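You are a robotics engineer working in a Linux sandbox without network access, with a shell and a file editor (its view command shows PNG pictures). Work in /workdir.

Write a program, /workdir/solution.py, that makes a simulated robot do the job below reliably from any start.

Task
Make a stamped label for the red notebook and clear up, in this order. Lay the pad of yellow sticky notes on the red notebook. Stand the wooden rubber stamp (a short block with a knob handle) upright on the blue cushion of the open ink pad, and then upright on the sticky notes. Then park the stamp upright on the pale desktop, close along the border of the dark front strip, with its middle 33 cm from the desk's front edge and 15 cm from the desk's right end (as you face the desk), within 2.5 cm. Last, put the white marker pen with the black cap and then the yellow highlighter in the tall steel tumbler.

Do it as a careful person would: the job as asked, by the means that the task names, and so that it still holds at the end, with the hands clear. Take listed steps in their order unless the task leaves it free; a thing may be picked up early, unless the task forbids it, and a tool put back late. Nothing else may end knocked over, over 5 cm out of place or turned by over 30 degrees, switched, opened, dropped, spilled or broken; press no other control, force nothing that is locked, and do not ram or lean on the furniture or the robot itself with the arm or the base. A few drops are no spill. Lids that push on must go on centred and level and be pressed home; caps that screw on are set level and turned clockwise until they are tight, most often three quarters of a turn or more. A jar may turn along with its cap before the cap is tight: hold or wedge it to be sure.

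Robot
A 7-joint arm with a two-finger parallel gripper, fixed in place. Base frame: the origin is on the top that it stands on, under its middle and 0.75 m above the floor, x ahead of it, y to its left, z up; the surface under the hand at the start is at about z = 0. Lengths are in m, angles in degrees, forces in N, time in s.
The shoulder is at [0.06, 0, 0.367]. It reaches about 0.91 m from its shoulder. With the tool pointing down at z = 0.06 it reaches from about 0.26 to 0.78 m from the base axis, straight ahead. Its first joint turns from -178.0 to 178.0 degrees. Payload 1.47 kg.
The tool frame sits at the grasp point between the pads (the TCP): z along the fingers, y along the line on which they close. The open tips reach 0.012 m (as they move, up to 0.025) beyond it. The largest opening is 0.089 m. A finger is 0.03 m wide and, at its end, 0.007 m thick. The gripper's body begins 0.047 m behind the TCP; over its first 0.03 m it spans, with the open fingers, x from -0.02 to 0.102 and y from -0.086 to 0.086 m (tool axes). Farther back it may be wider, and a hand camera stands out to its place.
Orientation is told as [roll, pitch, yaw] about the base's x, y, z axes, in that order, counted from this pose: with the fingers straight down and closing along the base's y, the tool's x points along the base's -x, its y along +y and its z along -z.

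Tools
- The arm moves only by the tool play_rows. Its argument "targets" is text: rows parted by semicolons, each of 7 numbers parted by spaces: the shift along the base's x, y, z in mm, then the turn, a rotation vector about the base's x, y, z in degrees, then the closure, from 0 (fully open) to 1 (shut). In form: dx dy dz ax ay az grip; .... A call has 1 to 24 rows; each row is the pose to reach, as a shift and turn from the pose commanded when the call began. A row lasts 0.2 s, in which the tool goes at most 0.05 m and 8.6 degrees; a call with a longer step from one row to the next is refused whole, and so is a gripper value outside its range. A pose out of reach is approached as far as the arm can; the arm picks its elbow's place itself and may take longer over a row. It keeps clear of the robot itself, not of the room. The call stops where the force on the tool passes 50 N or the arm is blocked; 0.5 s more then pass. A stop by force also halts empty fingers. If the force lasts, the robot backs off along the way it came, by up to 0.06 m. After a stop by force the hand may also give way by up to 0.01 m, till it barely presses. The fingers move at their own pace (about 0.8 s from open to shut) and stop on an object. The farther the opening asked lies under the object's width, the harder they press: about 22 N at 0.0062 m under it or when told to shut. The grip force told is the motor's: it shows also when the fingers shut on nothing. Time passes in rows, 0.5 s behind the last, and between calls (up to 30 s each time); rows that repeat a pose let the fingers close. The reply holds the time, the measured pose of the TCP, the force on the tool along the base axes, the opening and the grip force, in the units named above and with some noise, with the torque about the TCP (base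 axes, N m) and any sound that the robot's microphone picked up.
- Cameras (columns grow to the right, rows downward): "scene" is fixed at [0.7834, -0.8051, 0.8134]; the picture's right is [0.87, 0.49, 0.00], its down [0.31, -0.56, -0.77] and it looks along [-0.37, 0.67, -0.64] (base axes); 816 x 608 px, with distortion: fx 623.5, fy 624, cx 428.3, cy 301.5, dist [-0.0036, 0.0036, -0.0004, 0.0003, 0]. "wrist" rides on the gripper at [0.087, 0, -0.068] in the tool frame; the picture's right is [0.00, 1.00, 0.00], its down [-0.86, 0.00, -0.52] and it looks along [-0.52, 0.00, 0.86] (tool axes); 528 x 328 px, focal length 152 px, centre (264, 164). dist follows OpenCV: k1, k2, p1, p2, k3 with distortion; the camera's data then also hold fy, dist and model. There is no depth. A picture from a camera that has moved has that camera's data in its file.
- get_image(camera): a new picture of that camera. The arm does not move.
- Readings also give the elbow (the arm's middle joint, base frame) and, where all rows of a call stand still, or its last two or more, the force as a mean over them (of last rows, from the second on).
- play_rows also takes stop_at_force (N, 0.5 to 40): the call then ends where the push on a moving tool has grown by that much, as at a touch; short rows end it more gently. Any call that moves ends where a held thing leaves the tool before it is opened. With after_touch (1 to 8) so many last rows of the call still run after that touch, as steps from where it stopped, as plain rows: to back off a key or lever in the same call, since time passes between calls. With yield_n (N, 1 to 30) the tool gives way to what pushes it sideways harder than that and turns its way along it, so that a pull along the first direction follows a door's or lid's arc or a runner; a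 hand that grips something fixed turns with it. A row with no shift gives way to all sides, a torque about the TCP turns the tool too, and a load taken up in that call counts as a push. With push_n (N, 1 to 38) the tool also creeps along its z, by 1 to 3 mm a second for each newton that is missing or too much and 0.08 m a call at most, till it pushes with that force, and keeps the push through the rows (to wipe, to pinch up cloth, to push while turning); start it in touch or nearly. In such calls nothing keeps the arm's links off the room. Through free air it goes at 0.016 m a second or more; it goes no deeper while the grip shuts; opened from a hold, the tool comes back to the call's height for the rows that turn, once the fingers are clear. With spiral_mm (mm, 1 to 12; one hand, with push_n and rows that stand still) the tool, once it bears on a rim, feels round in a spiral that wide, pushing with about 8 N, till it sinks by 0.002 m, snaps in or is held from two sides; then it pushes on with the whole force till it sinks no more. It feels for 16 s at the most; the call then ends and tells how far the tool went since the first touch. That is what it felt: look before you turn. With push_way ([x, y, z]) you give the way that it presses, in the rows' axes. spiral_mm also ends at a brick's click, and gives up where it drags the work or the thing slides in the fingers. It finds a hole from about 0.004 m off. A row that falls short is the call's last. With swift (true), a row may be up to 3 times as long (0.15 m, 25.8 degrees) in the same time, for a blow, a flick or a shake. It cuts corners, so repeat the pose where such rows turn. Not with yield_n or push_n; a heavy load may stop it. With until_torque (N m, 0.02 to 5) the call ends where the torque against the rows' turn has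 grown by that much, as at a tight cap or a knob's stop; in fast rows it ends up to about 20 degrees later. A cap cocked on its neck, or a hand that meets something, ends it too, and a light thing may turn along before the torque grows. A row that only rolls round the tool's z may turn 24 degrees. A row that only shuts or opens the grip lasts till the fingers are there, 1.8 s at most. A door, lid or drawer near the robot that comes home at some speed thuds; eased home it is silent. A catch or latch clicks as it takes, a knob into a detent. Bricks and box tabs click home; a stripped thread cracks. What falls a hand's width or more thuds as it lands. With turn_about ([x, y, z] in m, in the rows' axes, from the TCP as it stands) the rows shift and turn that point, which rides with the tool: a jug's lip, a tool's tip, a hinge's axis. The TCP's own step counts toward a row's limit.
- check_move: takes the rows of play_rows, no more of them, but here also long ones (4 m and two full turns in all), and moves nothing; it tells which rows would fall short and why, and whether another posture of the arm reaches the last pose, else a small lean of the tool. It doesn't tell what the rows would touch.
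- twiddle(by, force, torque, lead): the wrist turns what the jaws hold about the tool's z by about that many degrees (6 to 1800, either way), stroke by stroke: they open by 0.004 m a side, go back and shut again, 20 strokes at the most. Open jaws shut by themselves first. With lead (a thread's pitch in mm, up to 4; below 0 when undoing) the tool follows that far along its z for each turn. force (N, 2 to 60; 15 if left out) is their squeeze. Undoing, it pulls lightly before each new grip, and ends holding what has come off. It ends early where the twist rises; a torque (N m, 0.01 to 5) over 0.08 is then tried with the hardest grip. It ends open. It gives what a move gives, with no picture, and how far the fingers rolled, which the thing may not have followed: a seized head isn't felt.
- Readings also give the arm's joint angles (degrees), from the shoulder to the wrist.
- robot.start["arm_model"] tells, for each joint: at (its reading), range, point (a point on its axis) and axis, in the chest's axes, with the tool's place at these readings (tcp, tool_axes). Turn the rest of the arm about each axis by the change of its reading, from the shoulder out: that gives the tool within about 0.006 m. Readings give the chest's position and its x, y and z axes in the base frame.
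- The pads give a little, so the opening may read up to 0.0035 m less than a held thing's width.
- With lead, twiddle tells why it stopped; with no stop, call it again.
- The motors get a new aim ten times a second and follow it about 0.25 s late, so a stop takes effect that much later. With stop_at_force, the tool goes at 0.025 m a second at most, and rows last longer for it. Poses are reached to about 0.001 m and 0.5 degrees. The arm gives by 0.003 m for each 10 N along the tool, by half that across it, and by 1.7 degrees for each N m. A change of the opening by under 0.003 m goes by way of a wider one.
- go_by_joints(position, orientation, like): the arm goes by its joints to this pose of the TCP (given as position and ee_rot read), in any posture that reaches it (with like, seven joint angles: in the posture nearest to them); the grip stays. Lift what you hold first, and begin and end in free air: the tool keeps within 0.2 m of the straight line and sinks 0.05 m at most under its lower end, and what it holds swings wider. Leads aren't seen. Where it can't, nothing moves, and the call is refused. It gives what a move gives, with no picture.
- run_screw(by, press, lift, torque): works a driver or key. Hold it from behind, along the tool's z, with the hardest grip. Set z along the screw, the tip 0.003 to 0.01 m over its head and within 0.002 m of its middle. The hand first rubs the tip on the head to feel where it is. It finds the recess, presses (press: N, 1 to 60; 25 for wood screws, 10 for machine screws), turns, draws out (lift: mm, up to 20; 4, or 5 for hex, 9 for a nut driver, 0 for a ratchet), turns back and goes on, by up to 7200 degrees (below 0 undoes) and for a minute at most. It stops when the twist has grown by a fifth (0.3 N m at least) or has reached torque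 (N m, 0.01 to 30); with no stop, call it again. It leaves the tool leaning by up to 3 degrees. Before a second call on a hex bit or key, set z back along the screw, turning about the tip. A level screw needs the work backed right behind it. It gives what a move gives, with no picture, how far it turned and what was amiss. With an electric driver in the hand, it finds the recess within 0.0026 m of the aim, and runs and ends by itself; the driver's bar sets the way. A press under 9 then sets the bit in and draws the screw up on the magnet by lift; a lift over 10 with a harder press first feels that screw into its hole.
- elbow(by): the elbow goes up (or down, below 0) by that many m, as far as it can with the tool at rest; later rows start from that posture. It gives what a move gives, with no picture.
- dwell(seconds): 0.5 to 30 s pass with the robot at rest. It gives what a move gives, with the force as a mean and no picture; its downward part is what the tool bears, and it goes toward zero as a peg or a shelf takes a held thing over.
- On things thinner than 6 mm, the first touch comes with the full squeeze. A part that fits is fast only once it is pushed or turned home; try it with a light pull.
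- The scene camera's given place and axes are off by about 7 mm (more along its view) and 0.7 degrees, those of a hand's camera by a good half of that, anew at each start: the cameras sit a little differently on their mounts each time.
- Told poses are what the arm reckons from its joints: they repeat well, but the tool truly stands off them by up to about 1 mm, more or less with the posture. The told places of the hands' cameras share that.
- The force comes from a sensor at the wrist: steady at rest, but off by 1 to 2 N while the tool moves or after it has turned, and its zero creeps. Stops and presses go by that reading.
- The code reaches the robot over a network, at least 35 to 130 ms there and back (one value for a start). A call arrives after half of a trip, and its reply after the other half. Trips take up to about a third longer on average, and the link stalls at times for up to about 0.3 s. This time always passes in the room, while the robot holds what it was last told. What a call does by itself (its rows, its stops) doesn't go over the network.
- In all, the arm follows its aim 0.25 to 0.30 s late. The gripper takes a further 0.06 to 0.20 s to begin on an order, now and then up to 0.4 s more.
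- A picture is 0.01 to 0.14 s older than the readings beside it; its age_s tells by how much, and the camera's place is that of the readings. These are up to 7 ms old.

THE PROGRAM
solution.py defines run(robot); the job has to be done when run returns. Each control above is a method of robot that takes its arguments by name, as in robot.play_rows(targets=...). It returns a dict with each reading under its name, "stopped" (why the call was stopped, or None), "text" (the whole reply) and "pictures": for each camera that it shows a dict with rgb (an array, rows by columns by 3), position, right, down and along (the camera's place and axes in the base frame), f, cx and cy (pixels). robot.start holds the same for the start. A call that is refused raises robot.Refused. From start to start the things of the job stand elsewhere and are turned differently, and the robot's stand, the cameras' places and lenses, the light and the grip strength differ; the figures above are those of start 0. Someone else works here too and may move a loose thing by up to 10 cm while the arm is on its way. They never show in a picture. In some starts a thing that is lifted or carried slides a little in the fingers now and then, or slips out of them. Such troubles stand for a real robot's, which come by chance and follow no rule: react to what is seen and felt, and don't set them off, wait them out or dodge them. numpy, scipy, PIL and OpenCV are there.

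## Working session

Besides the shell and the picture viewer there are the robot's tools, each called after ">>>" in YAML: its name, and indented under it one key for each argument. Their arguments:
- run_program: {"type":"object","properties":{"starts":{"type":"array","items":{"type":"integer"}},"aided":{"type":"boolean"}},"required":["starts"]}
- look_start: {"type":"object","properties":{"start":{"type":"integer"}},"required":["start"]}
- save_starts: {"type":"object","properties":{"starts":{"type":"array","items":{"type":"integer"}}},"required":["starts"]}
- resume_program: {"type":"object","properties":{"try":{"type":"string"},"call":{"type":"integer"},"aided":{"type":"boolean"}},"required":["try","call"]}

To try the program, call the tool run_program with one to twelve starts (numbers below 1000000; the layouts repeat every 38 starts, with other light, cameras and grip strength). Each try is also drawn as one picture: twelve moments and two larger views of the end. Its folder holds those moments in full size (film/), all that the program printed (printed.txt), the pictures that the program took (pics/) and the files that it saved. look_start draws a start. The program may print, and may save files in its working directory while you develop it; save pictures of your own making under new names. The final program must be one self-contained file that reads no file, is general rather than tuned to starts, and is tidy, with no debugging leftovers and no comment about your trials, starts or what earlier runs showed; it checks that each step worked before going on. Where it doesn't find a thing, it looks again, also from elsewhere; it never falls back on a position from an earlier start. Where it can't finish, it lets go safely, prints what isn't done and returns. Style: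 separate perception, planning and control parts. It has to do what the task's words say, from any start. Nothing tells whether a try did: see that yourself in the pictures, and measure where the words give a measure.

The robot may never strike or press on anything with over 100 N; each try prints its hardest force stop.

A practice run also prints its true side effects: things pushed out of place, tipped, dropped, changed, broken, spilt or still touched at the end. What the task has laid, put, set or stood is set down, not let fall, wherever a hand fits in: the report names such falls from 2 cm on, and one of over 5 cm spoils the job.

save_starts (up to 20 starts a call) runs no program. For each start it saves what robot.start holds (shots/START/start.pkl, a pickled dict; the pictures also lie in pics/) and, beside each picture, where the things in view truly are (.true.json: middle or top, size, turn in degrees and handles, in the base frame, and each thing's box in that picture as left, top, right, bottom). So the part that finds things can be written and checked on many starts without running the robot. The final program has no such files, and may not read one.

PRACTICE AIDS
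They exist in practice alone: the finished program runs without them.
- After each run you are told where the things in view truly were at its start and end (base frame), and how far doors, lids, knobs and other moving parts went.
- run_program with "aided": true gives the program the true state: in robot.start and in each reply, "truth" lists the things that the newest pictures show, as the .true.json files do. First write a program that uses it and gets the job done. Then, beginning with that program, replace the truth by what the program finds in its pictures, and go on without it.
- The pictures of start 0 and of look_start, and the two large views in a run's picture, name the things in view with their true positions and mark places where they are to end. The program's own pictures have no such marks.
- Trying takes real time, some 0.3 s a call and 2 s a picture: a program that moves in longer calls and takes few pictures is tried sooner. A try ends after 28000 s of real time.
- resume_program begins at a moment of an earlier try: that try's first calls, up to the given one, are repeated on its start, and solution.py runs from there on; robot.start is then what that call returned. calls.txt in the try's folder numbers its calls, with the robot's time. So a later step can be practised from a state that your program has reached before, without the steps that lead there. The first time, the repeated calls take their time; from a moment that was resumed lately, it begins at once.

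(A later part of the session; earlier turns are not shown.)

View /tmp/ex.jpg

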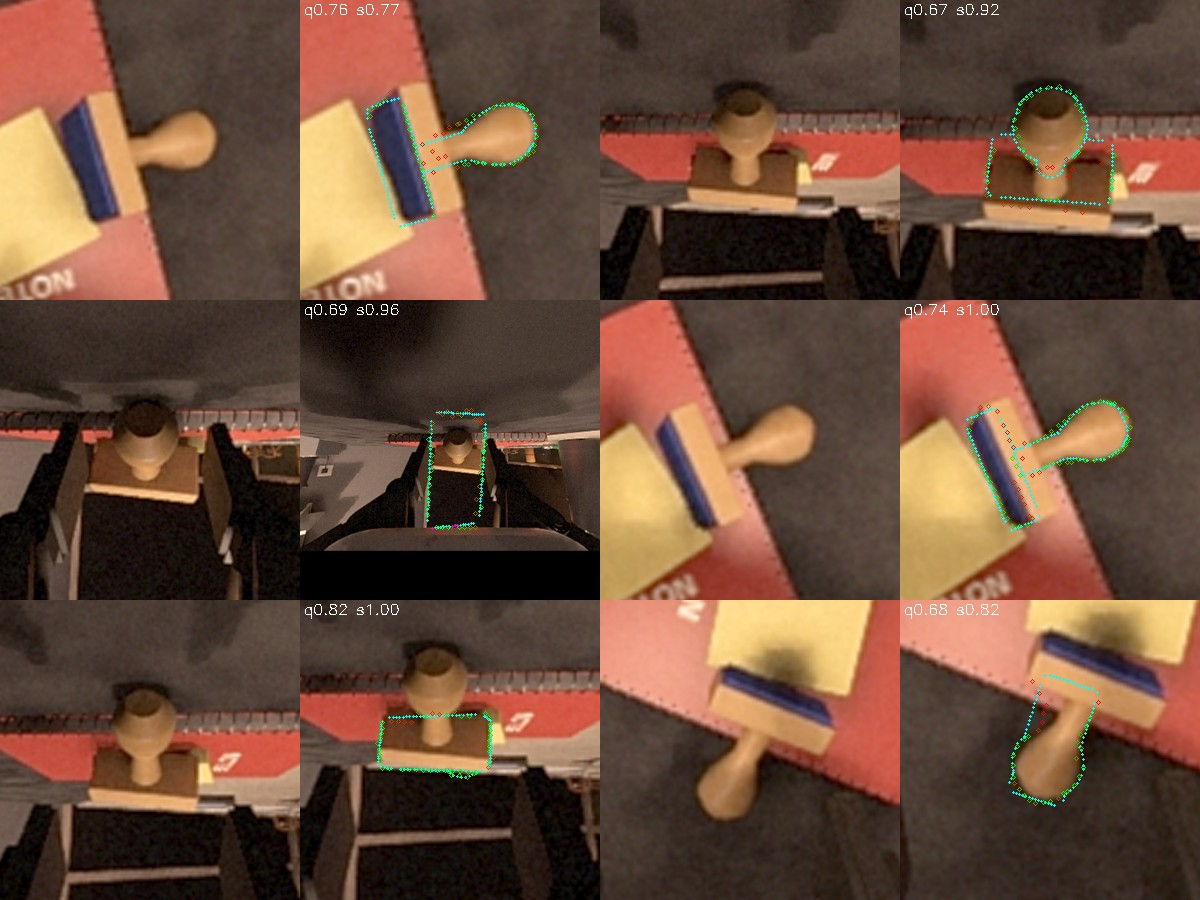

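```bash
cd /workdir; wc -l src/*.py solution.py; cat build.sh; python3 dev/unused.py; ls; ls dev
```

```text
   353 src/a_head.py
    87 src/b_desk.py
   382 src/b_percept.py
   360 src/b_world.py
   258 src/c_plan.py
   385 src/c_transfer.py
   127 src/d_control.py
   435 src/e_job.py
  2387 solution.py
  4774 total
#!/bin/sh
cd /workdir
cat src/a_head.py src/b_percept.py src/b_desk.py src/b_world.py src/c_plan.py src/c_transfer.py src/d_control.py src/e_job.py > solution.py
[ -n "$1" ] && cat dev/spy.py >> solution.py
[ "$1" = chaos ] && cat dev/chaos.py >> solution.py
python3 -c "import ast;ast.parse(open('solution.py').read())" && wc -l solution.py
def run
local approaches {'place'}
local approaches {'place'}
build.sh
dev
old
pics
runs
shots
solution.py
src
start0
tr.sh
base.py
cam0.py
chaos.py
chk.py
col.py
d1.pkl
d2.pkl
ds.py
e1.py
e2.py
e3.py
e4.py
e5.py
f1.py
g1.py
g2.py
g3.py
g4.py
g5.py
g6.py
in1.py
in10.py
in2.py
in3.py
in4.py
in5.py
in6.py
in7.py
in8.py
in9.py
kin0.py
lg.py
lib.py
m0.jpg
m12.jpg
m18.jpg
m24.jpg
m30.jpg
m36.jpg
m6.jpg
mont.py
notouch.py
o1.txt
o2.txt
p1.py
prof
pu.py
replay.py
rg.py
rp.py
rp2.sh
sheet.py
show.py
sl.py
spy.py
st.py
stub.py
sub.py
sv.py
sv2.py
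t1.py
t10.py
t11.py
t12.py
t13.py
t14.py
t15.py
t16.py
t17.py
t18.py
t19.py
t2.py
t20.py
t3.py
t4.py
t5.py
t6.py
t7.py
t8.py
t9.py
tab.py
tab2.py
tum.py
u1.py
u2.py
u3.py
u4.py
u5.py
u6.py
u7.py
u8.py
unused.py
v.jpg
v1.py
v2.jpg
v2.py
v3.py
v4.py
v5.py
v6.py
v7.py
w1.py
wq.py
```

```bash
cd /workdir; cat src/a_head.py src/b_world.py
```

```text
"""Stamp a label for the red notebook and clear up the desk.

The file has five parts: geometry (poses and the arm's kinematics), perception
(pictures to poses of things), planning (grasps, postures and paths), control
(calls to the robot) and the job itself. Lengths are in metres and angles in
radians, except where the robot's interface asks for other units.
"""
import itertools
from dataclasses import dataclass, replace
from functools import cached_property

import cv2
import numpy as np
from scipy import ndimage
from scipy.spatial import ConvexHull
from scipy.sparse.csgraph import dijkstra
from scipy.spatial.transform import Rotation

deg = np.radians
X, Y, Z = np.eye(3)


class Trouble(Exception):
    """A step didn't work; the caller may look again and retry."""


# =============================================================================
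# Geometry
# =============================================================================

def unit(v):
    v = np.asarray(v, float)
    return v / np.maximum(np.linalg.norm(v, axis=-1, keepdims=True), 1e-12)


def dot(a, b):
    return np.einsum("...i,...i->...", a, b)


def wrap(angle, period=2 * np.pi):
    return (angle + period / 2) % period - period / 2


def heading(angle):
    """Level unit vector(s) at an angle from the x axis."""
    return np.stack([np.cos(angle), np.sin(angle), np.zeros_like(angle, float)], -1)


def bearing(v):
    return np.arctan2(v[..., 1], v[..., 0])


def pose(place=(0, 0, 0), axes=None):
    matrix = np.eye(4)
    matrix[:3, 3] = place
    if axes is not None:
        matrix[:3, :3] = axes
    return matrix


def turn(axis, angle):
    """Pose that turns about an axis through the origin."""
    return pose(axes=Rotation.from_rotvec(np.asarray(axis, float) * angle).as_matrix())


def level_pose(x, y, z, yaw):
    return pose((x, y, z)) @ turn(Z, yaw)


def yaw_of(matrix):
    return bearing(matrix[..., :3, 0])


def shifted(matrix, shift):
    moved = np.array(matrix, float)
    moved[..., :3, 3] += shift
    return moved


def apply(matrix, points):
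    """Points (n, 3) carried by one pose or by a stack of poses."""
    return points @ np.swapaxes(matrix[..., :3, :3], -1, -2) + matrix[..., None, :3, 3]


def pose_gap(a, b):
    """Distance and angle between two poses."""
    angle = Rotation.from_matrix(a[:3, :3] @ b[:3, :3].T).magnitude()
    return np.linalg.norm(a[:3, 3] - b[:3, 3]), angle


def tool_pose(place, azimuth, tilt=0.0, roll=0.0):
    """Tool pointing down, tilted towards an azimuth with the camera on top, then rolled."""
    down = pose(axes=np.diag([1.0, -1.0, -1.0]))
    return pose(place) @ turn(Z, azimuth) @ turn(Y, -tilt) @ down @ turn(Z, roll)


class Arm:
    """Forward and inverse kinematics, with joints signed as the robot reads them."""

    UPPER, UPPER_OFFSET = 0.293, 0.0525
    FORE, FORE_OFFSET = 0.3425, 0.0775
    HAND, HAND_OFFSET = 0.247, 0.076
    LEAST_BEND = deg(4)
    WRIST_ANGLES = deg(np.arange(0, 360, 2.0))

    def __init__(self, start):
        model = start["arm_model"]
        self.shoulder = np.add(start["chest position"], model["point"][0])
        self.limits = deg(model["range"])
        self.links = [
            pose(offset) @ turn(X, deg(twist)) for offset, twist in (
                (self.shoulder, 0), ((0, 0, 0), -90), ((0, -self.UPPER, 0), 90),
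                ((self.UPPER_OFFSET, 0, 0), 90), ((self.FORE_OFFSET, -self.FORE, 0), 90),
                ((0, 0, 0), 90), ((self.HAND_OFFSET, self.HAND, 0), -90))]

    def frames(self, joints):
        """Poses (..., 7, 4, 4) of the links; the last one is the tool's."""
        angles = np.array(joints, float)
        angles[..., 3] = np.pi - angles[..., 3]
        spins = np.zeros(angles.shape + (4, 4))
        spins[..., 0, 0] = spins[..., 1, 1] = np.cos(angles)
        spins[..., 1, 0] = np.sin(angles)
        spins[..., 0, 1] = -spins[..., 1, 0]
        spins[..., 2, 2] = spins[..., 3, 3] = 1
        frames, frame = [], np.eye(4)
        for k, link in enumerate(self.links):
            frame = frame @ link @ spins[..., k, :, :]
            frames.append(frame)
        return np.stack(frames, -3)

    def tool(self, joints):
        return self.frames(joints)[..., 6, :, :]

    def outward(self, place):
        """Azimuth of a place as seen from the shoulder."""
        return bearing(np.asarray(place) - self.shoulder)

    def _triangle(self, wrist):
        """Line from shoulder to wrist, its normals, and the two links' angles to it."""
        upper = np.hypot(self.UPPER, self.UPPER_OFFSET)
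        fore = np.hypot(self.FORE, self.FORE_OFFSET)
        span = np.linalg.norm(wrist - self.shoulder, axis=-1)
        line = (wrist - self.shoulder) / span[..., None]
        up = unit(Z - line * line[..., 2:])
        at_shoulder = np.arccos((upper ** 2 + span ** 2 - fore ** 2) / (2 * upper * span))
        at_wrist = np.arccos((fore ** 2 + span ** 2 - upper ** 2) / (2 * fore * span))
        at_wrist[at_shoulder + at_wrist < self.LEAST_BEND] = np.nan
        return (line, up, np.cross(line, up),
                at_shoulder + np.arctan2(self.UPPER_OFFSET, self.UPPER),
                at_wrist + np.arctan2(self.FORE_OFFSET, self.FORE))

    @np.errstate(invalid="ignore")
    def postures(self, tools, swivels=None):
        """Joint angles (n, m, 7) and elbow swivels (n, m) for n tool poses; nan where none.

        The last joint's angle is swept. With swivels, only the postures nearest
        to these elbow angles are kept, for either way round of the wrist.
        """
        x, y, z, place = (tools[:, None, :3, k] for k in range(4))
        last = np.broadcast_to(np.tile(self.WRIST_ANGLES, 2), (len(tools), 2 * len(self.WRIST_ANGLES)))
        side = np.broadcast_to(np.repeat([1.0, -1.0], len(self.WRIST_ANGLES)), last.shape)

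        def solve():
            offset = np.cos(last)[..., None] * x - np.sin(last)[..., None] * y
            axis6 = np.cross(offset, z)
            triangle = self._triangle(place - self.HAND * z - self.HAND_OFFSET * offset)
            line, up, across, _, fore_angle = triangle
            a, b = dot(up, axis6), dot(across, axis6)
            spread = np.arccos(dot(line, axis6) / np.tan(fore_angle) / np.hypot(a, b))
            return axis6, triangle, wrap(np.arctan2(b, a) + side * spread)

        axis6, (line, up, across, upper_angle, fore_angle), swivel = solve()
        if swivels is not None:
            wanted = np.tile(swivels, 2)[:, None]
            ways = np.repeat([1.0, -1.0], len(swivels))[:, None]

            def nearest(miss):
                return np.argmin(np.nan_to_num(miss, nan=9), -1)[..., None]

            miss = np.where(side[:, None] == ways, abs(swivel[:, None] - wanted), np.nan)
            finer = last[0][nearest(miss)] + deg(np.linspace(-1, 1, 9))
            last, side = finer.reshape(len(tools), -1), np.repeat(ways, 9)
            miss = abs(solve()[2].reshape(finer.shape) - wanted)
            last, side = np.take_along_axis(finer, nearest(miss), -1)[..., 0], ways[:, 0]
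            axis6, (line, up, across, upper_angle, fore_angle), swivel = solve()

        bulge = np.cos(swivel)[..., None] * up + np.sin(swivel)[..., None] * across
        axis3 = np.cos(upper_angle)[..., None] * line + np.sin(upper_angle)[..., None] * bulge
        axis5 = np.cos(fore_angle)[..., None] * line - np.sin(fore_angle)[..., None] * bulge
        axis4 = np.cross(bulge, line)
        axis2 = unit(np.cross(Z, axis3))
        axis2 = np.where(dot(axis2, axis4)[..., None] < 0, -axis2, axis2)

        def between(a, b, axis):
            return np.arctan2(dot(np.cross(a, b), axis), dot(a, b))

        joints = np.stack([
            between(Y, axis2, Z), between(Z, axis3, axis2), between(axis2, axis4, axis3),
            upper_angle + fore_angle, between(axis4, axis6, axis5), between(axis5, z, axis6),
            wrap(last)], -1)
        joints[~(self.leeway(joints) > 0)] = np.nan
        return joints, swivel

    def leeway(self, joints):
        """Smallest angle that is left to any joint's end."""
        return np.minimum(joints - self.limits[:, 0], self.limits[:, 1] - joints).min(-1)

    def bend(self, joints):
        """How far the elbow is from being stretched."""
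        return (joints[..., 3] - np.arctan2(self.UPPER_OFFSET, self.UPPER)
                - np.arctan2(self.FORE_OFFSET, self.FORE))

    def nearest(self, tool, joints):
        """The posture for a tool pose that is nearest to the given joint angles, or None."""
        options = self.postures(tool[None])[0][0]
        effort = np.linalg.norm(options - joints, axis=1)
        return None if np.isnan(effort).all() else options[np.nanargmin(effort)]


# Shapes. A thing's frame has its origin in the middle of its foot, x along its
# length and z up; a pen's origin is its middle, with x towards the cap.

NOTES, NOTEBOOK, CUSHION, STAMP = "sticky notes", "notebook", "ink pad", "rubber stamp"
MARKER, HIGHLIGHTER, TUMBLER = "marker pen", "highlighter", "steel tumbler"
PENS = (MARKER, HIGHLIGHTER)
SIZE = {
    NOTES: (0.076, 0.076, 0.010), NOTEBOOK: (0.155, 0.210, 0.013), CUSHION: (0.096, 0.058, 0.014),
    STAMP: (0.060, 0.028, 0.078), MARKER: (0.135, 0.018, 0.018), HIGHLIGHTER: (0.122, 0.017, 0.017),
    TUMBLER: (0.072, 0.072, 0.160),
}
SYMMETRY = {NOTES: 90, NOTEBOOK: 180, STAMP: 180, TUMBLER: 10}
BLOCK_HEIGHT, KNOB_HEIGHT, KNOB_RADIUS = 0.021, 0.064, 0.015
BLOCK = (*SIZE[STAMP][:2], BLOCK_HEIGHT)
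CASE_HALF, LID_OFFSET, LID_FLOOR, LID_RIM = (0.054, 0.036), 0.072, 0.005, 0.012
TUMBLER_BORE, TUMBLER_FLOOR = 0.031, 0.007
FULL_OPENING, FINGER_HALF_WIDTH = 0.089, 0.015
OPEN_WIDTH = {NOTES: FULL_OPENING, STAMP: 0.062, MARKER: 0.036, HIGHLIGHTER: 0.036}
HELD_WIDTH = {NOTES: 0.076, STAMP: 0.030, MARKER: 0.018, HIGHLIGHTER: 0.017}
WRIST_CAMERA = np.array([0.087, 0, -0.068])


def beads(path, radius, spacing):
    """Spheres (x, y, z, radius) strung along a polyline."""
    path = np.asarray(path, float)
    centres = [path[:1]]
    for a, b in zip(path, path[1:]):
        centres.append(np.linspace(a, b, int(np.ceil(np.linalg.norm(b - a) / spacing)) + 1)[1:])
    centres = np.vstack(centres)
    return np.column_stack([centres, np.full(len(centres), radius)])


def carried(matrix, spheres):
    """Spheres moved by one pose or by a stack of poses."""
    centres = apply(matrix, spheres[:, :3])
    return np.concatenate([centres, np.broadcast_to(spheres[:, 3:], centres.shape[:-1] + (1,))], -1)


def mutual_gap(a, b):
    squares = (dot(a[..., :3], a[..., :3])[..., :, None] + dot(b[..., :3], b[..., :3])[..., None, :]
               - 2 * a[..., :3] @ np.swapaxes(b[..., :3], -1, -2))
    return (np.sqrt(np.maximum(squares, 0)) - a[..., :, None, 3] - b[..., None, :, 3]).min((-1, -2))


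LINK_SPHERES = [
    beads([(0, 0, -0.23), (0, 0, 0)], 0.053, 0.046),
    beads([(0, 0, 0.08), (0, -0.11, 0.08), (0, -0.11, 0), (0, -0.21, 0)], 0.050, 0.055),
    beads([(0, 0, -0.04), (0.0525, 0, 0)], 0.048, 0.07),
    beads([(0, 0, 0.07), (0.0775, -0.07, 0.07), (0.0775, -0.08, 0), (0.0775, -0.16, 0)], 0.046, 0.04),
    np.vstack([beads([(0, 0, -0.14)], 0.042, 1),
               beads([(0, 0.03, -0.1), (0, 0.06, -0.07), (0, 0.06, 0)], 0.033, 0.035)]),
    beads([(0, 0, 0.03), (0, 0, -0.01), (0.076, -0.005, 0), (0.076, 0.085, 0)], 0.043, 0.04),
]


def fingertip(opening):
    """How far the fingers' ends reach beyond the TCP; they ride on swinging links."""
    return np.sqrt(0.055 ** 2 - (opening / 2 - 0.009) ** 2) - 0.030


def finger_spheres(opening):
    tip, face = fingertip(opening), opening / 2
    finger = [(x, face + 0.0035, tip - back, 0.0035)
              for x in (-0.0115, 0, 0.0115) for back in (0.0035, 0.011)]
    finger += [(x, face + 0.007, tip - back, 0.007) for x in (-0.008, 0.008) for back in (0.021, 0.032)]
    finger += [(0, face + 0.011, tip - 0.046, 0.014), (0, face + 0.02, tip - 0.059, 0.013),
               (0, face + 0.029, tip - 0.074, 0.013)]
    return np.vstack([finger, np.multiply(finger, (1, -1, 1, 1))])


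PALM_SPHERES = np.array(
    [(x, y, -0.055, 0.009) for x in (-0.013, 0.013) for y in np.linspace(-0.045, 0.045, 7)]
    + [(0, y, z, r) for z, r in ((-0.082, 0.031), (-0.12, 0.04)) for y in (-0.022, 0.022)]
    + [(0.087, 0, -0.072, 0.023), (0.06, 0, -0.097, 0.014), (-0.038, 0, -0.105, 0.028),
       (0, -0.042, -0.162, 0.017)])


def hand_spheres(opening):
    return np.vstack([finger_spheres(opening), PALM_SPHERES])


def thing_spheres(name):
    """Spheres that fill a thing which can be carried."""
    length, width, height = SIZE[name]
    if name in PENS:
        end = (length - width) / 2
        return beads([(-end, 0, 0), (end, 0, 0)], width / 2, 0.015)
    radius = min(height, BLOCK_HEIGHT) / 2
    spheres = [(x * (length / 2 - radius / 2), y * (width / 2 - radius / 2), radius, radius)
               for x in (-1, 0, 1) for y in (-1, 1)]
    if name == STAMP:
        spheres += [(0, 0, 0.04, 0.011), (0, 0, KNOB_HEIGHT, KNOB_RADIUS)]
    return np.array(spheres)


def gripped(name, place, tool, width):
    """A thing's pose in the tool's frame once the fingers have drawn it to their middle, and where they touch it."""
    in_hand, contact = np.linalg.inv(tool) @ place, (fingertip(width) - 0.008) * Z
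    middle = np.zeros(3)
    if name == STAMP:
        knob, middle = apply(in_hand, KNOB_HEIGHT * Z[None])[0], BLOCK_HEIGHT / 2 * Z
        if np.linalg.norm(knob - contact) < 0.025:
            return shifted(in_hand, -knob[1] * Y), knob * (1, 0, 1)
    axis = in_hand[:3, 0 if name in PENS else np.abs(in_hand[1, :3]).argmax()]
    spin = Rotation.align_vectors(axis * ((1, 0, 1) if name in PENS else (0, 1, 0)), axis)[0].as_matrix()
    in_hand = pose(contact, spin) @ pose(-contact) @ in_hand
    return shifted(in_hand, -apply(in_hand, middle[None])[0, 1] * Y), contact


@dataclass
class Prism:
    """Upright obstacle: a rectangle grown by a radius, between two heights, maybe bored out."""
    frame: np.ndarray
    half: tuple
    radius: float
    bottom: float
    top: float
    bore: float = 0.0

    def distance(self, points):
        offset = points[..., :2] - self.frame[:2, 3]
        local = np.abs(offset @ heading(yaw_of(self.frame) + np.array([0, np.pi / 2]))[:, :2].T) - self.half
        outside = np.maximum(local, 0)
        across = np.hypot(outside[..., 0], outside[..., 1]) + np.minimum(np.maximum(local[..., 0], local[..., 1]), 0)
        across = np.maximum(across - self.radius, self.bore - across) if self.bore else across - self.radius
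        along = np.maximum(self.bottom - points[..., 2], points[..., 2] - self.top)
        return np.hypot(np.maximum(across, 0), np.maximum(along, 0)) + np.minimum(np.maximum(across, along), 0)


STAND = [
    Prism(pose((0, 0.0475, 0)), (0.135, 0.1775), 0.013, 0.057, 0.113),
    Prism(pose(), (0, 0), 0.11, 0.0, 0.07),
    Prism(pose((-0.10, 0.175, 0)), (0, 0), 0.035, 0.10, 2.0),
]


STANDING = np.array([0.03, 0.03, 0.0003, 0.003, 0.003, 0.4])
FALLEN = np.array([0.03, 0.03, 0.006, 0.1, 0.1, 0.4])
< truncated lines 358-441 >
...ps), np.zeros((len(steps),) * 2)]).reshape(-1, 3)
    return points[np.linalg.norm(points, axis=1) < radius]


def nearest_twin(name, place, other):
    """Of the poses in which a symmetric thing looks as at a place, the one most like another."""
    twins = [place @ turn(Z, angle) for angle in deg(np.arange(0, 360, SYMMETRY.get(name, 360)))]
    return min(twins, key=lambda twin: np.linalg.norm(twin - other))


def resting_poses(name):
    """The ways in which a thing may lie on a level top at the origin, in steps of its turn."""
    width = SIZE[name][1]
    rests = [(pose(width / 2 * Z) if name in PENS else pose(), SYMMETRY.get(name, 360))]
    if name == STAMP:
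        rests += [(pose((0, KNOB_HEIGHT, KNOB_RADIUS)) @ turn(X, deg(90)), 360),
                  (pose((0.061, 0, 0.035)) @ turn(Y, deg(-108)), 360)]
    return [[turn(Z, angle) @ rest for angle in deg(np.arange(0, period, 10))] for rest, period in rests]


def resting_way(name, place):
    """The resting pose that a thing would settle into from a pose, apart from its turn."""
    rests = [way[0] @ turn(Z, angle) for way in resting_poses(name) for angle in (0, np.pi)]
    return max(rests, key=lambda rest: rest[2, :3] @ place[2, :3])


class World:
    """What is known of the desk and the things on it."""

    ORDER = (NOTEBOOK, NOTES, CUSHION, HIGHLIGHTER, STAMP, TUMBLER, MARKER)
    LEAST_QUALITY, SURE_QUALITY = 0.45, 0.6

    def __init__(self, arm):
        self.arm, self.filter = arm, PoseFilter()
        self.desk, self.pale = None, {}
        self.stowed, self.handled = set(), set()
        self.false_places = {name: [] for name in SIZE}
        self.taking_tool = self.taken_from = self.dropped = None

    @property
    def held(self):
        return self.filter.held

    @property
    def in_hand(self):
        return self.filter.poses.get(self.held)

    def places(self):
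        """Poses of the things that are known to be on the desk."""
        return {name: place.copy() for name, place in self.filter.poses.items()
                if name in SIZE and name != self.held and name not in self.stowed}

    def view(self, source, picture, joints, tool, opening):
        frames = self.arm.frames(joints)
        spheres = [carried(frame, link) for frame, link in zip(frames, LINK_SPHERES)]
        view = View(source, picture, self.filter, tool, np.vstack(spheres + [carried(tool, hand_spheres(opening))]))
        if source in self.pale:
            view.maps = cue_maps(view.rgb / self.pale[source])
        return view

    def _known(self):
        return [name for name in self.ORDER if name in self.filter.poses and name not in self.stowed]

    def _bases(self, name):
        """The flat things on which a thing may lie."""
        return [base for base in (NOTEBOOK, CUSHION, NOTES)
                if name in HELD_WIDTH and base != name and base in self.places()]

    def _top(self, base, points, grown=0.0):
        """Height of a flat thing's top under some points; 0 beside it."""
        place = self.filter.poses[base]
        tops = [(0, np.divide(SIZE[base][:2], 2), SIZE[base][2])]
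        if base == CUSHION:
            tops = [(0, CASE_HALF, SIZE[base][2]), (LID_OFFSET, CASE_HALF, LID_FLOOR)]
        local = apply(np.linalg.inv(place), points)[..., :2]
        return np.max([(np.abs(local - (0, offset)) < np.add(half, grown)).all(-1) * (place[2, 3] + height)
                       for offset, half, height in tops], 0)

    def _ground(self, name, points, grown=0.0):
        """Height of what a thing would lie on at some points."""
        return np.max([np.zeros(len(points))] + [self._top(base, points, grown) for base in self._bases(name)], 0)

    def beneath(self, name):
        """The flat things on which a thing lies, wholly or in part."""
        places = self.places()
        if name not in places:
            return []
        points = carried(places[name], thing_spheres(name))[:, :3]
        return [base for base in self._bases(name) if (self._top(base, points) > 0).any()]

    def levelled(self, name, place):
        """A pose set level on what lies beneath it."""
        rest = resting_way(name, place)
        axis, height = 0 if rest[2, 2] > 0.5 else 2, self._ground(name, place[None, :3, 3])[0] + rest[2, 3]
        yaw = bearing(place[:3, axis]) - bearing(rest[:3, axis])
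        return level_pose(*place[:2, 3], height, yaw) @ pose(axes=rest[:3, :3])

    def _looseness(self, name, place):
        """How far a thing found at a place may be from lying or standing level."""
        if name == self.held:
            return SLIDING
        if name not in self.handled:
            return STANDING
        spheres = carried(place, thing_spheres(name))
        points = spheres[:, :3]
        pens = [carried(lying, thing_spheres(pen)) for pen, lying in self.places().items() if name != pen in PENS]
        if (place[2, 3] > SIZE[TUMBLER][2] or self.desk.local(points)[:, 1].max() > Desk.FREE_DEPTH
                or any(mutual_gap(spheres, pen) < 0 for pen in pens)):
            return FALLEN
        low, high = self._ground(name, points).min(), self._ground(name, points, 0.005).max()
        return STANDING if high - low < 0.002 and abs(low - LID_FLOOR) > 0.002 else FALLEN

    def _fit(self, views, name, place):
        tool, height_doubt = views[0].tool, max(self.filter.spread(view.source)[2] for view in views)
        spread = np.hypot(self._looseness(name, place), height_doubt * (np.arange(6) == 2))
        others = [(other, self.filter.place(other, tool)) for other in self._known() if other != name]
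        return fit(views, name, place, self.filter.hinge(name, place, tool), spread, others)

    def _guesses(self, view, name, around):
        """Poses that may suit a view: in the hand, around a pose, or anywhere on the desk."""
        if name == self.held:
            slides = np.array(list(itertools.product(np.arange(-0.018, 0.019, 0.006), [0], (-0.006, 0, 0.006, 0.012))))
            contact = self.filter.contact
            rests = [view.tool @ nudged(self.in_hand, np.append(np.zeros(3), angle * Y), contact)
                     for angle in deg(np.arange(-90, 91, 3))]
            return sweep(view, name, rests, np.zeros((1, 3))) + sweep(view, name, rests, slides @ view.tool[:3, :3].T)
        centre, reach = self.arm.shoulder, 1.0
        if around is not None:
            centre, reach = around[:3, 3], 0.35 if name == self.dropped else 0.13
        shifts = disc(reach, 0.012 if name == NOTEBOOK else 0.006) + centre * (1, 1, 0)
        along, depth, _ = self.desk.local(shifts).T
        shifts = shifts[(self.desk.inset(shifts) > -0.02) & (along > -0.05) & (depth < Desk.FREE_DEPTH + 0.1)]
        if name in self.handled:
            shifts[:, 2] = self._ground(name, shifts)
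        ways, regions = resting_poses(name)[:None if name in self.handled else 1], [shifts]
        if name == HIGHLIGHTER and NOTES in self.places():
            on_yellow = self._top(NOTES, shifts, 0.012) > 0
            regions = [shifts[~on_yellow], shifts[on_yellow]]
        return [place for rests in ways for region in regions if len(region)
                for place in sweep(view, name, rests, region, on_desk=True)]

    def _appeal(self, match):
        """A match's merit, less charges for a pen among the clutter and for a held thing's slide and upward swing."""
        if not match.sightings:
            return match.merit
        if match.name != self.held:
            return match.merit - 0.1 * (match.name in PENS and self.desk.local(match.place[:3, 3])[1] > Desk.FREE_DEPTH)
        in_hand, contact = np.linalg.inv(match.sightings[0].view.tool) @ match.place, self.filter.contact
        slide = np.linalg.norm(apply(in_hand @ np.linalg.inv(self.in_hand), contact[None]) - contact)
        rise = (self.taking_tool @ in_hand - self.taken_from)[2, 3]
        return match.merit - 6 * slide - 10 * max(rise - 0.005, 0)

    def _search(self, views, name, around=None):
        """The match that suits some views best."""
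        matches = [self._fit([view], name, place) for view in views for place in self._guesses(view, name, around)]
        matches = [match for match in matches
                   if all(pose_gap(match.place, place)[0] > 0.04 for place in self.false_places[name])]
        if len(views) > 1:
            matches = [self._fit(views, name, match.place) for match in sorted(matches, key=self._appeal)[-5:]]
        return max(matches, key=self._appeal, default=Match(name, around, []))

    def _confirm(self, matches):
        """Takes in those of some one-view matches that are clear and suit what is known; tells if the best did."""
        taken = [self.filter.update(match.name, *match.sightings)
                 for match in sorted(matches, key=lambda match: -match.merit) if match.quality > self.LEAST_QUALITY]
        return bool(taken) and taken[0]

    def _adopt(self, views, name, place):
        """Starts a thing's pose anew."""
        looseness = self._looseness(name, place)
        start = np.linalg.inv(views[0].tool) @ place if name == self.held else place
        self.filter.restart(name, self.levelled(name, start) if looseness is STANDING else start, looseness)
        self._confirm([self._fit([view], name, place) for view in views])

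    def _follow(self, views, name, sought):
        """Updates a thing's pose, looking round it if it isn't just where it was; tells whether it was seen."""
        place = self.filter.place(name, views[0].tool)
        matches = [self._fit([view], name, place) for view in views]
        usual = Match(name, place, [sighting for match in matches for sighting in match.sightings])
        if sought or (usual.quality < self.LEAST_QUALITY and usual.worth > 0.5):
            rival = self._search(views, name, place)
            tipped = name == STAMP and len(views) == 1 and abs(rival.place[2, 2] - place[2, 2]) > 0.5
            lead = 0.04 if sought and name != self.held and not tipped else 0.15
            leads = rival.quality > usual.quality + lead and (rival.worth > 0.75 * usual.worth or usual.quality < 0.3)
            if (rival.quality > self.SURE_QUALITY and (leads or self._appeal(rival) > max(usual.merit, 0) + lead + 0.03)
                    and self._appeal(rival) > (0.3 if name == TUMBLER else 0.1 if sought else 0.15)):
                place = nearest_twin(name, rival.place, place)
                if not self._confirm([self._fit([view], name, place) for view in views]):
                    self._adopt(views, name, place)
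                return True
        if self._confirm(matches):
            return True
        if sought and usual.quality > self.SURE_QUALITY and usual.worth > 0.3:
            self.filter.loosen(name, SLIDING if name == self.held else NUDGED)
            return self._confirm(matches)
        return False

    def _calibrate(self, matches):
        """Works out the cameras' offsets and the things' poses anew from some one-view matches."""
        self.filter.doubt_all()
        self._confirm(matches)

    def survey(self, views):
        """Finds the things that aren't known yet, and the cameras' offsets, in views of the whole desk."""
        for source in self.filter.MOUNT_SPREADS:
            self.pale[source] = self.desk.pale([view for view in views if view.source == source])
        for view in views:
            view.maps = cue_maps(view.rgb / self.pale[view.source])
        matches = []
        for name in self.ORDER:
            if name in self.filter.poses or self.locate(views, name):
                matches += [self._search([view], name, self.filter.poses[name]) for view in views]
                self._calibrate(matches)
        self._calibrate([self._fit([view], name, self.filter.poses[name]) for view in views for name in self._known()])

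    def locate(self, views, name):
        """Looks for a thing all over the desk; tells whether it was found."""
        match = self._search(views, name)
        is_found = self._appeal(match) > max(0.15, 0.2 * match.worth * (name in PENS and name in self.handled))
        if is_found:
            self._adopt(views, name, match.place)
        return is_found

    def forget(self, name):
        """Drops a pose that may be an illusion; searches pass over it until the false places are cleared."""
        self.false_places[name].append(self.filter.poses.pop(name))

    def observe(self, views, sought=()):
        """Takes in views made at one pose of the arm; returns the names of the things seen in them."""
        for name in self._known():
            self.filter.loosen(name, 0.15 * (GRIPPED if name == self.held else RELEASED))
        return {name for name in self._known() if self._follow(views, name, name in sought or name == self.held)}

    def take(self, name, tool, width):
        """The fingers have closed on a thing."""
        in_hand, contact = gripped(name, self.filter.poses[name], tool, width)
        self.filter.held, self.filter.contact = name, contact
        self.taking_tool, self.taken_from = tool, tool @ in_hand
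        self.filter.restart(name, in_hand, GRIPPED)
        self.handled.add(name)
        self.false_places[name].clear()

    def release(self, tool, dropped=False):
        """The held thing has been set down level, or it has dropped and may have gone far."""
        name, place = self.held, tool @ self.in_hand
        self.filter.held, self.dropped = None, name if dropped else None
        self.filter.restart(name, self.levelled(name, place), RELEASED)

    def lies_on_rim(self, view, name):
        """Tells whether a pen is seen lying across the tumbler's rim, and notes its pose if so."""
        rim = self.filter.poses[TUMBLER][:3, 3] + SIZE[TUMBLER][2] * Z
        places = sweep(view, name, resting_poses(name)[0], rim + disc(SIZE[TUMBLER][0] / 2, 0.004))
        matches = [self._fit([view], name, place) for place in places]
        match = max(matches, key=self._appeal, default=Match(name, rim, []))
        if match.merit > 0.2:
            self._adopt([view], name, match.place)
        return match.merit > 0.2

    def tumbler_inside(self, view):
        """A map of the log colours seen in the tumbler's mouth."""
        pixels = view.project(self.filter.poses[TUMBLER][:3, 3] + SIZE[TUMBLER][2] * Z + MOUTH_GRID).astype(np.float32)
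        return np.log(cv2.remap(cv2.GaussianBlur(view.rgb, (0, 0), 0.8), pixels, None, cv2.INTER_LINEAR) + 15)


def inside_change(before, after):
    """How much the middle of the tumbler's mouth has changed, beyond exposure, small shifts and grain."""
    def excess(one, other):
        low, high = ndimage.minimum_filter(other, (5, 5, 1)), ndimage.maximum_filter(other, (5, 5, 1))
        return np.maximum(one - high, low - one).max(-1)

    middle = np.linalg.norm(MOUTH_GRID, axis=-1) < 0.7 * TUMBLER_BORE
    after = after - np.median((after - before)[middle])
    return np.maximum(np.maximum(excess(after, before), excess(before, after))[middle] - 0.12, 0).mean()
```

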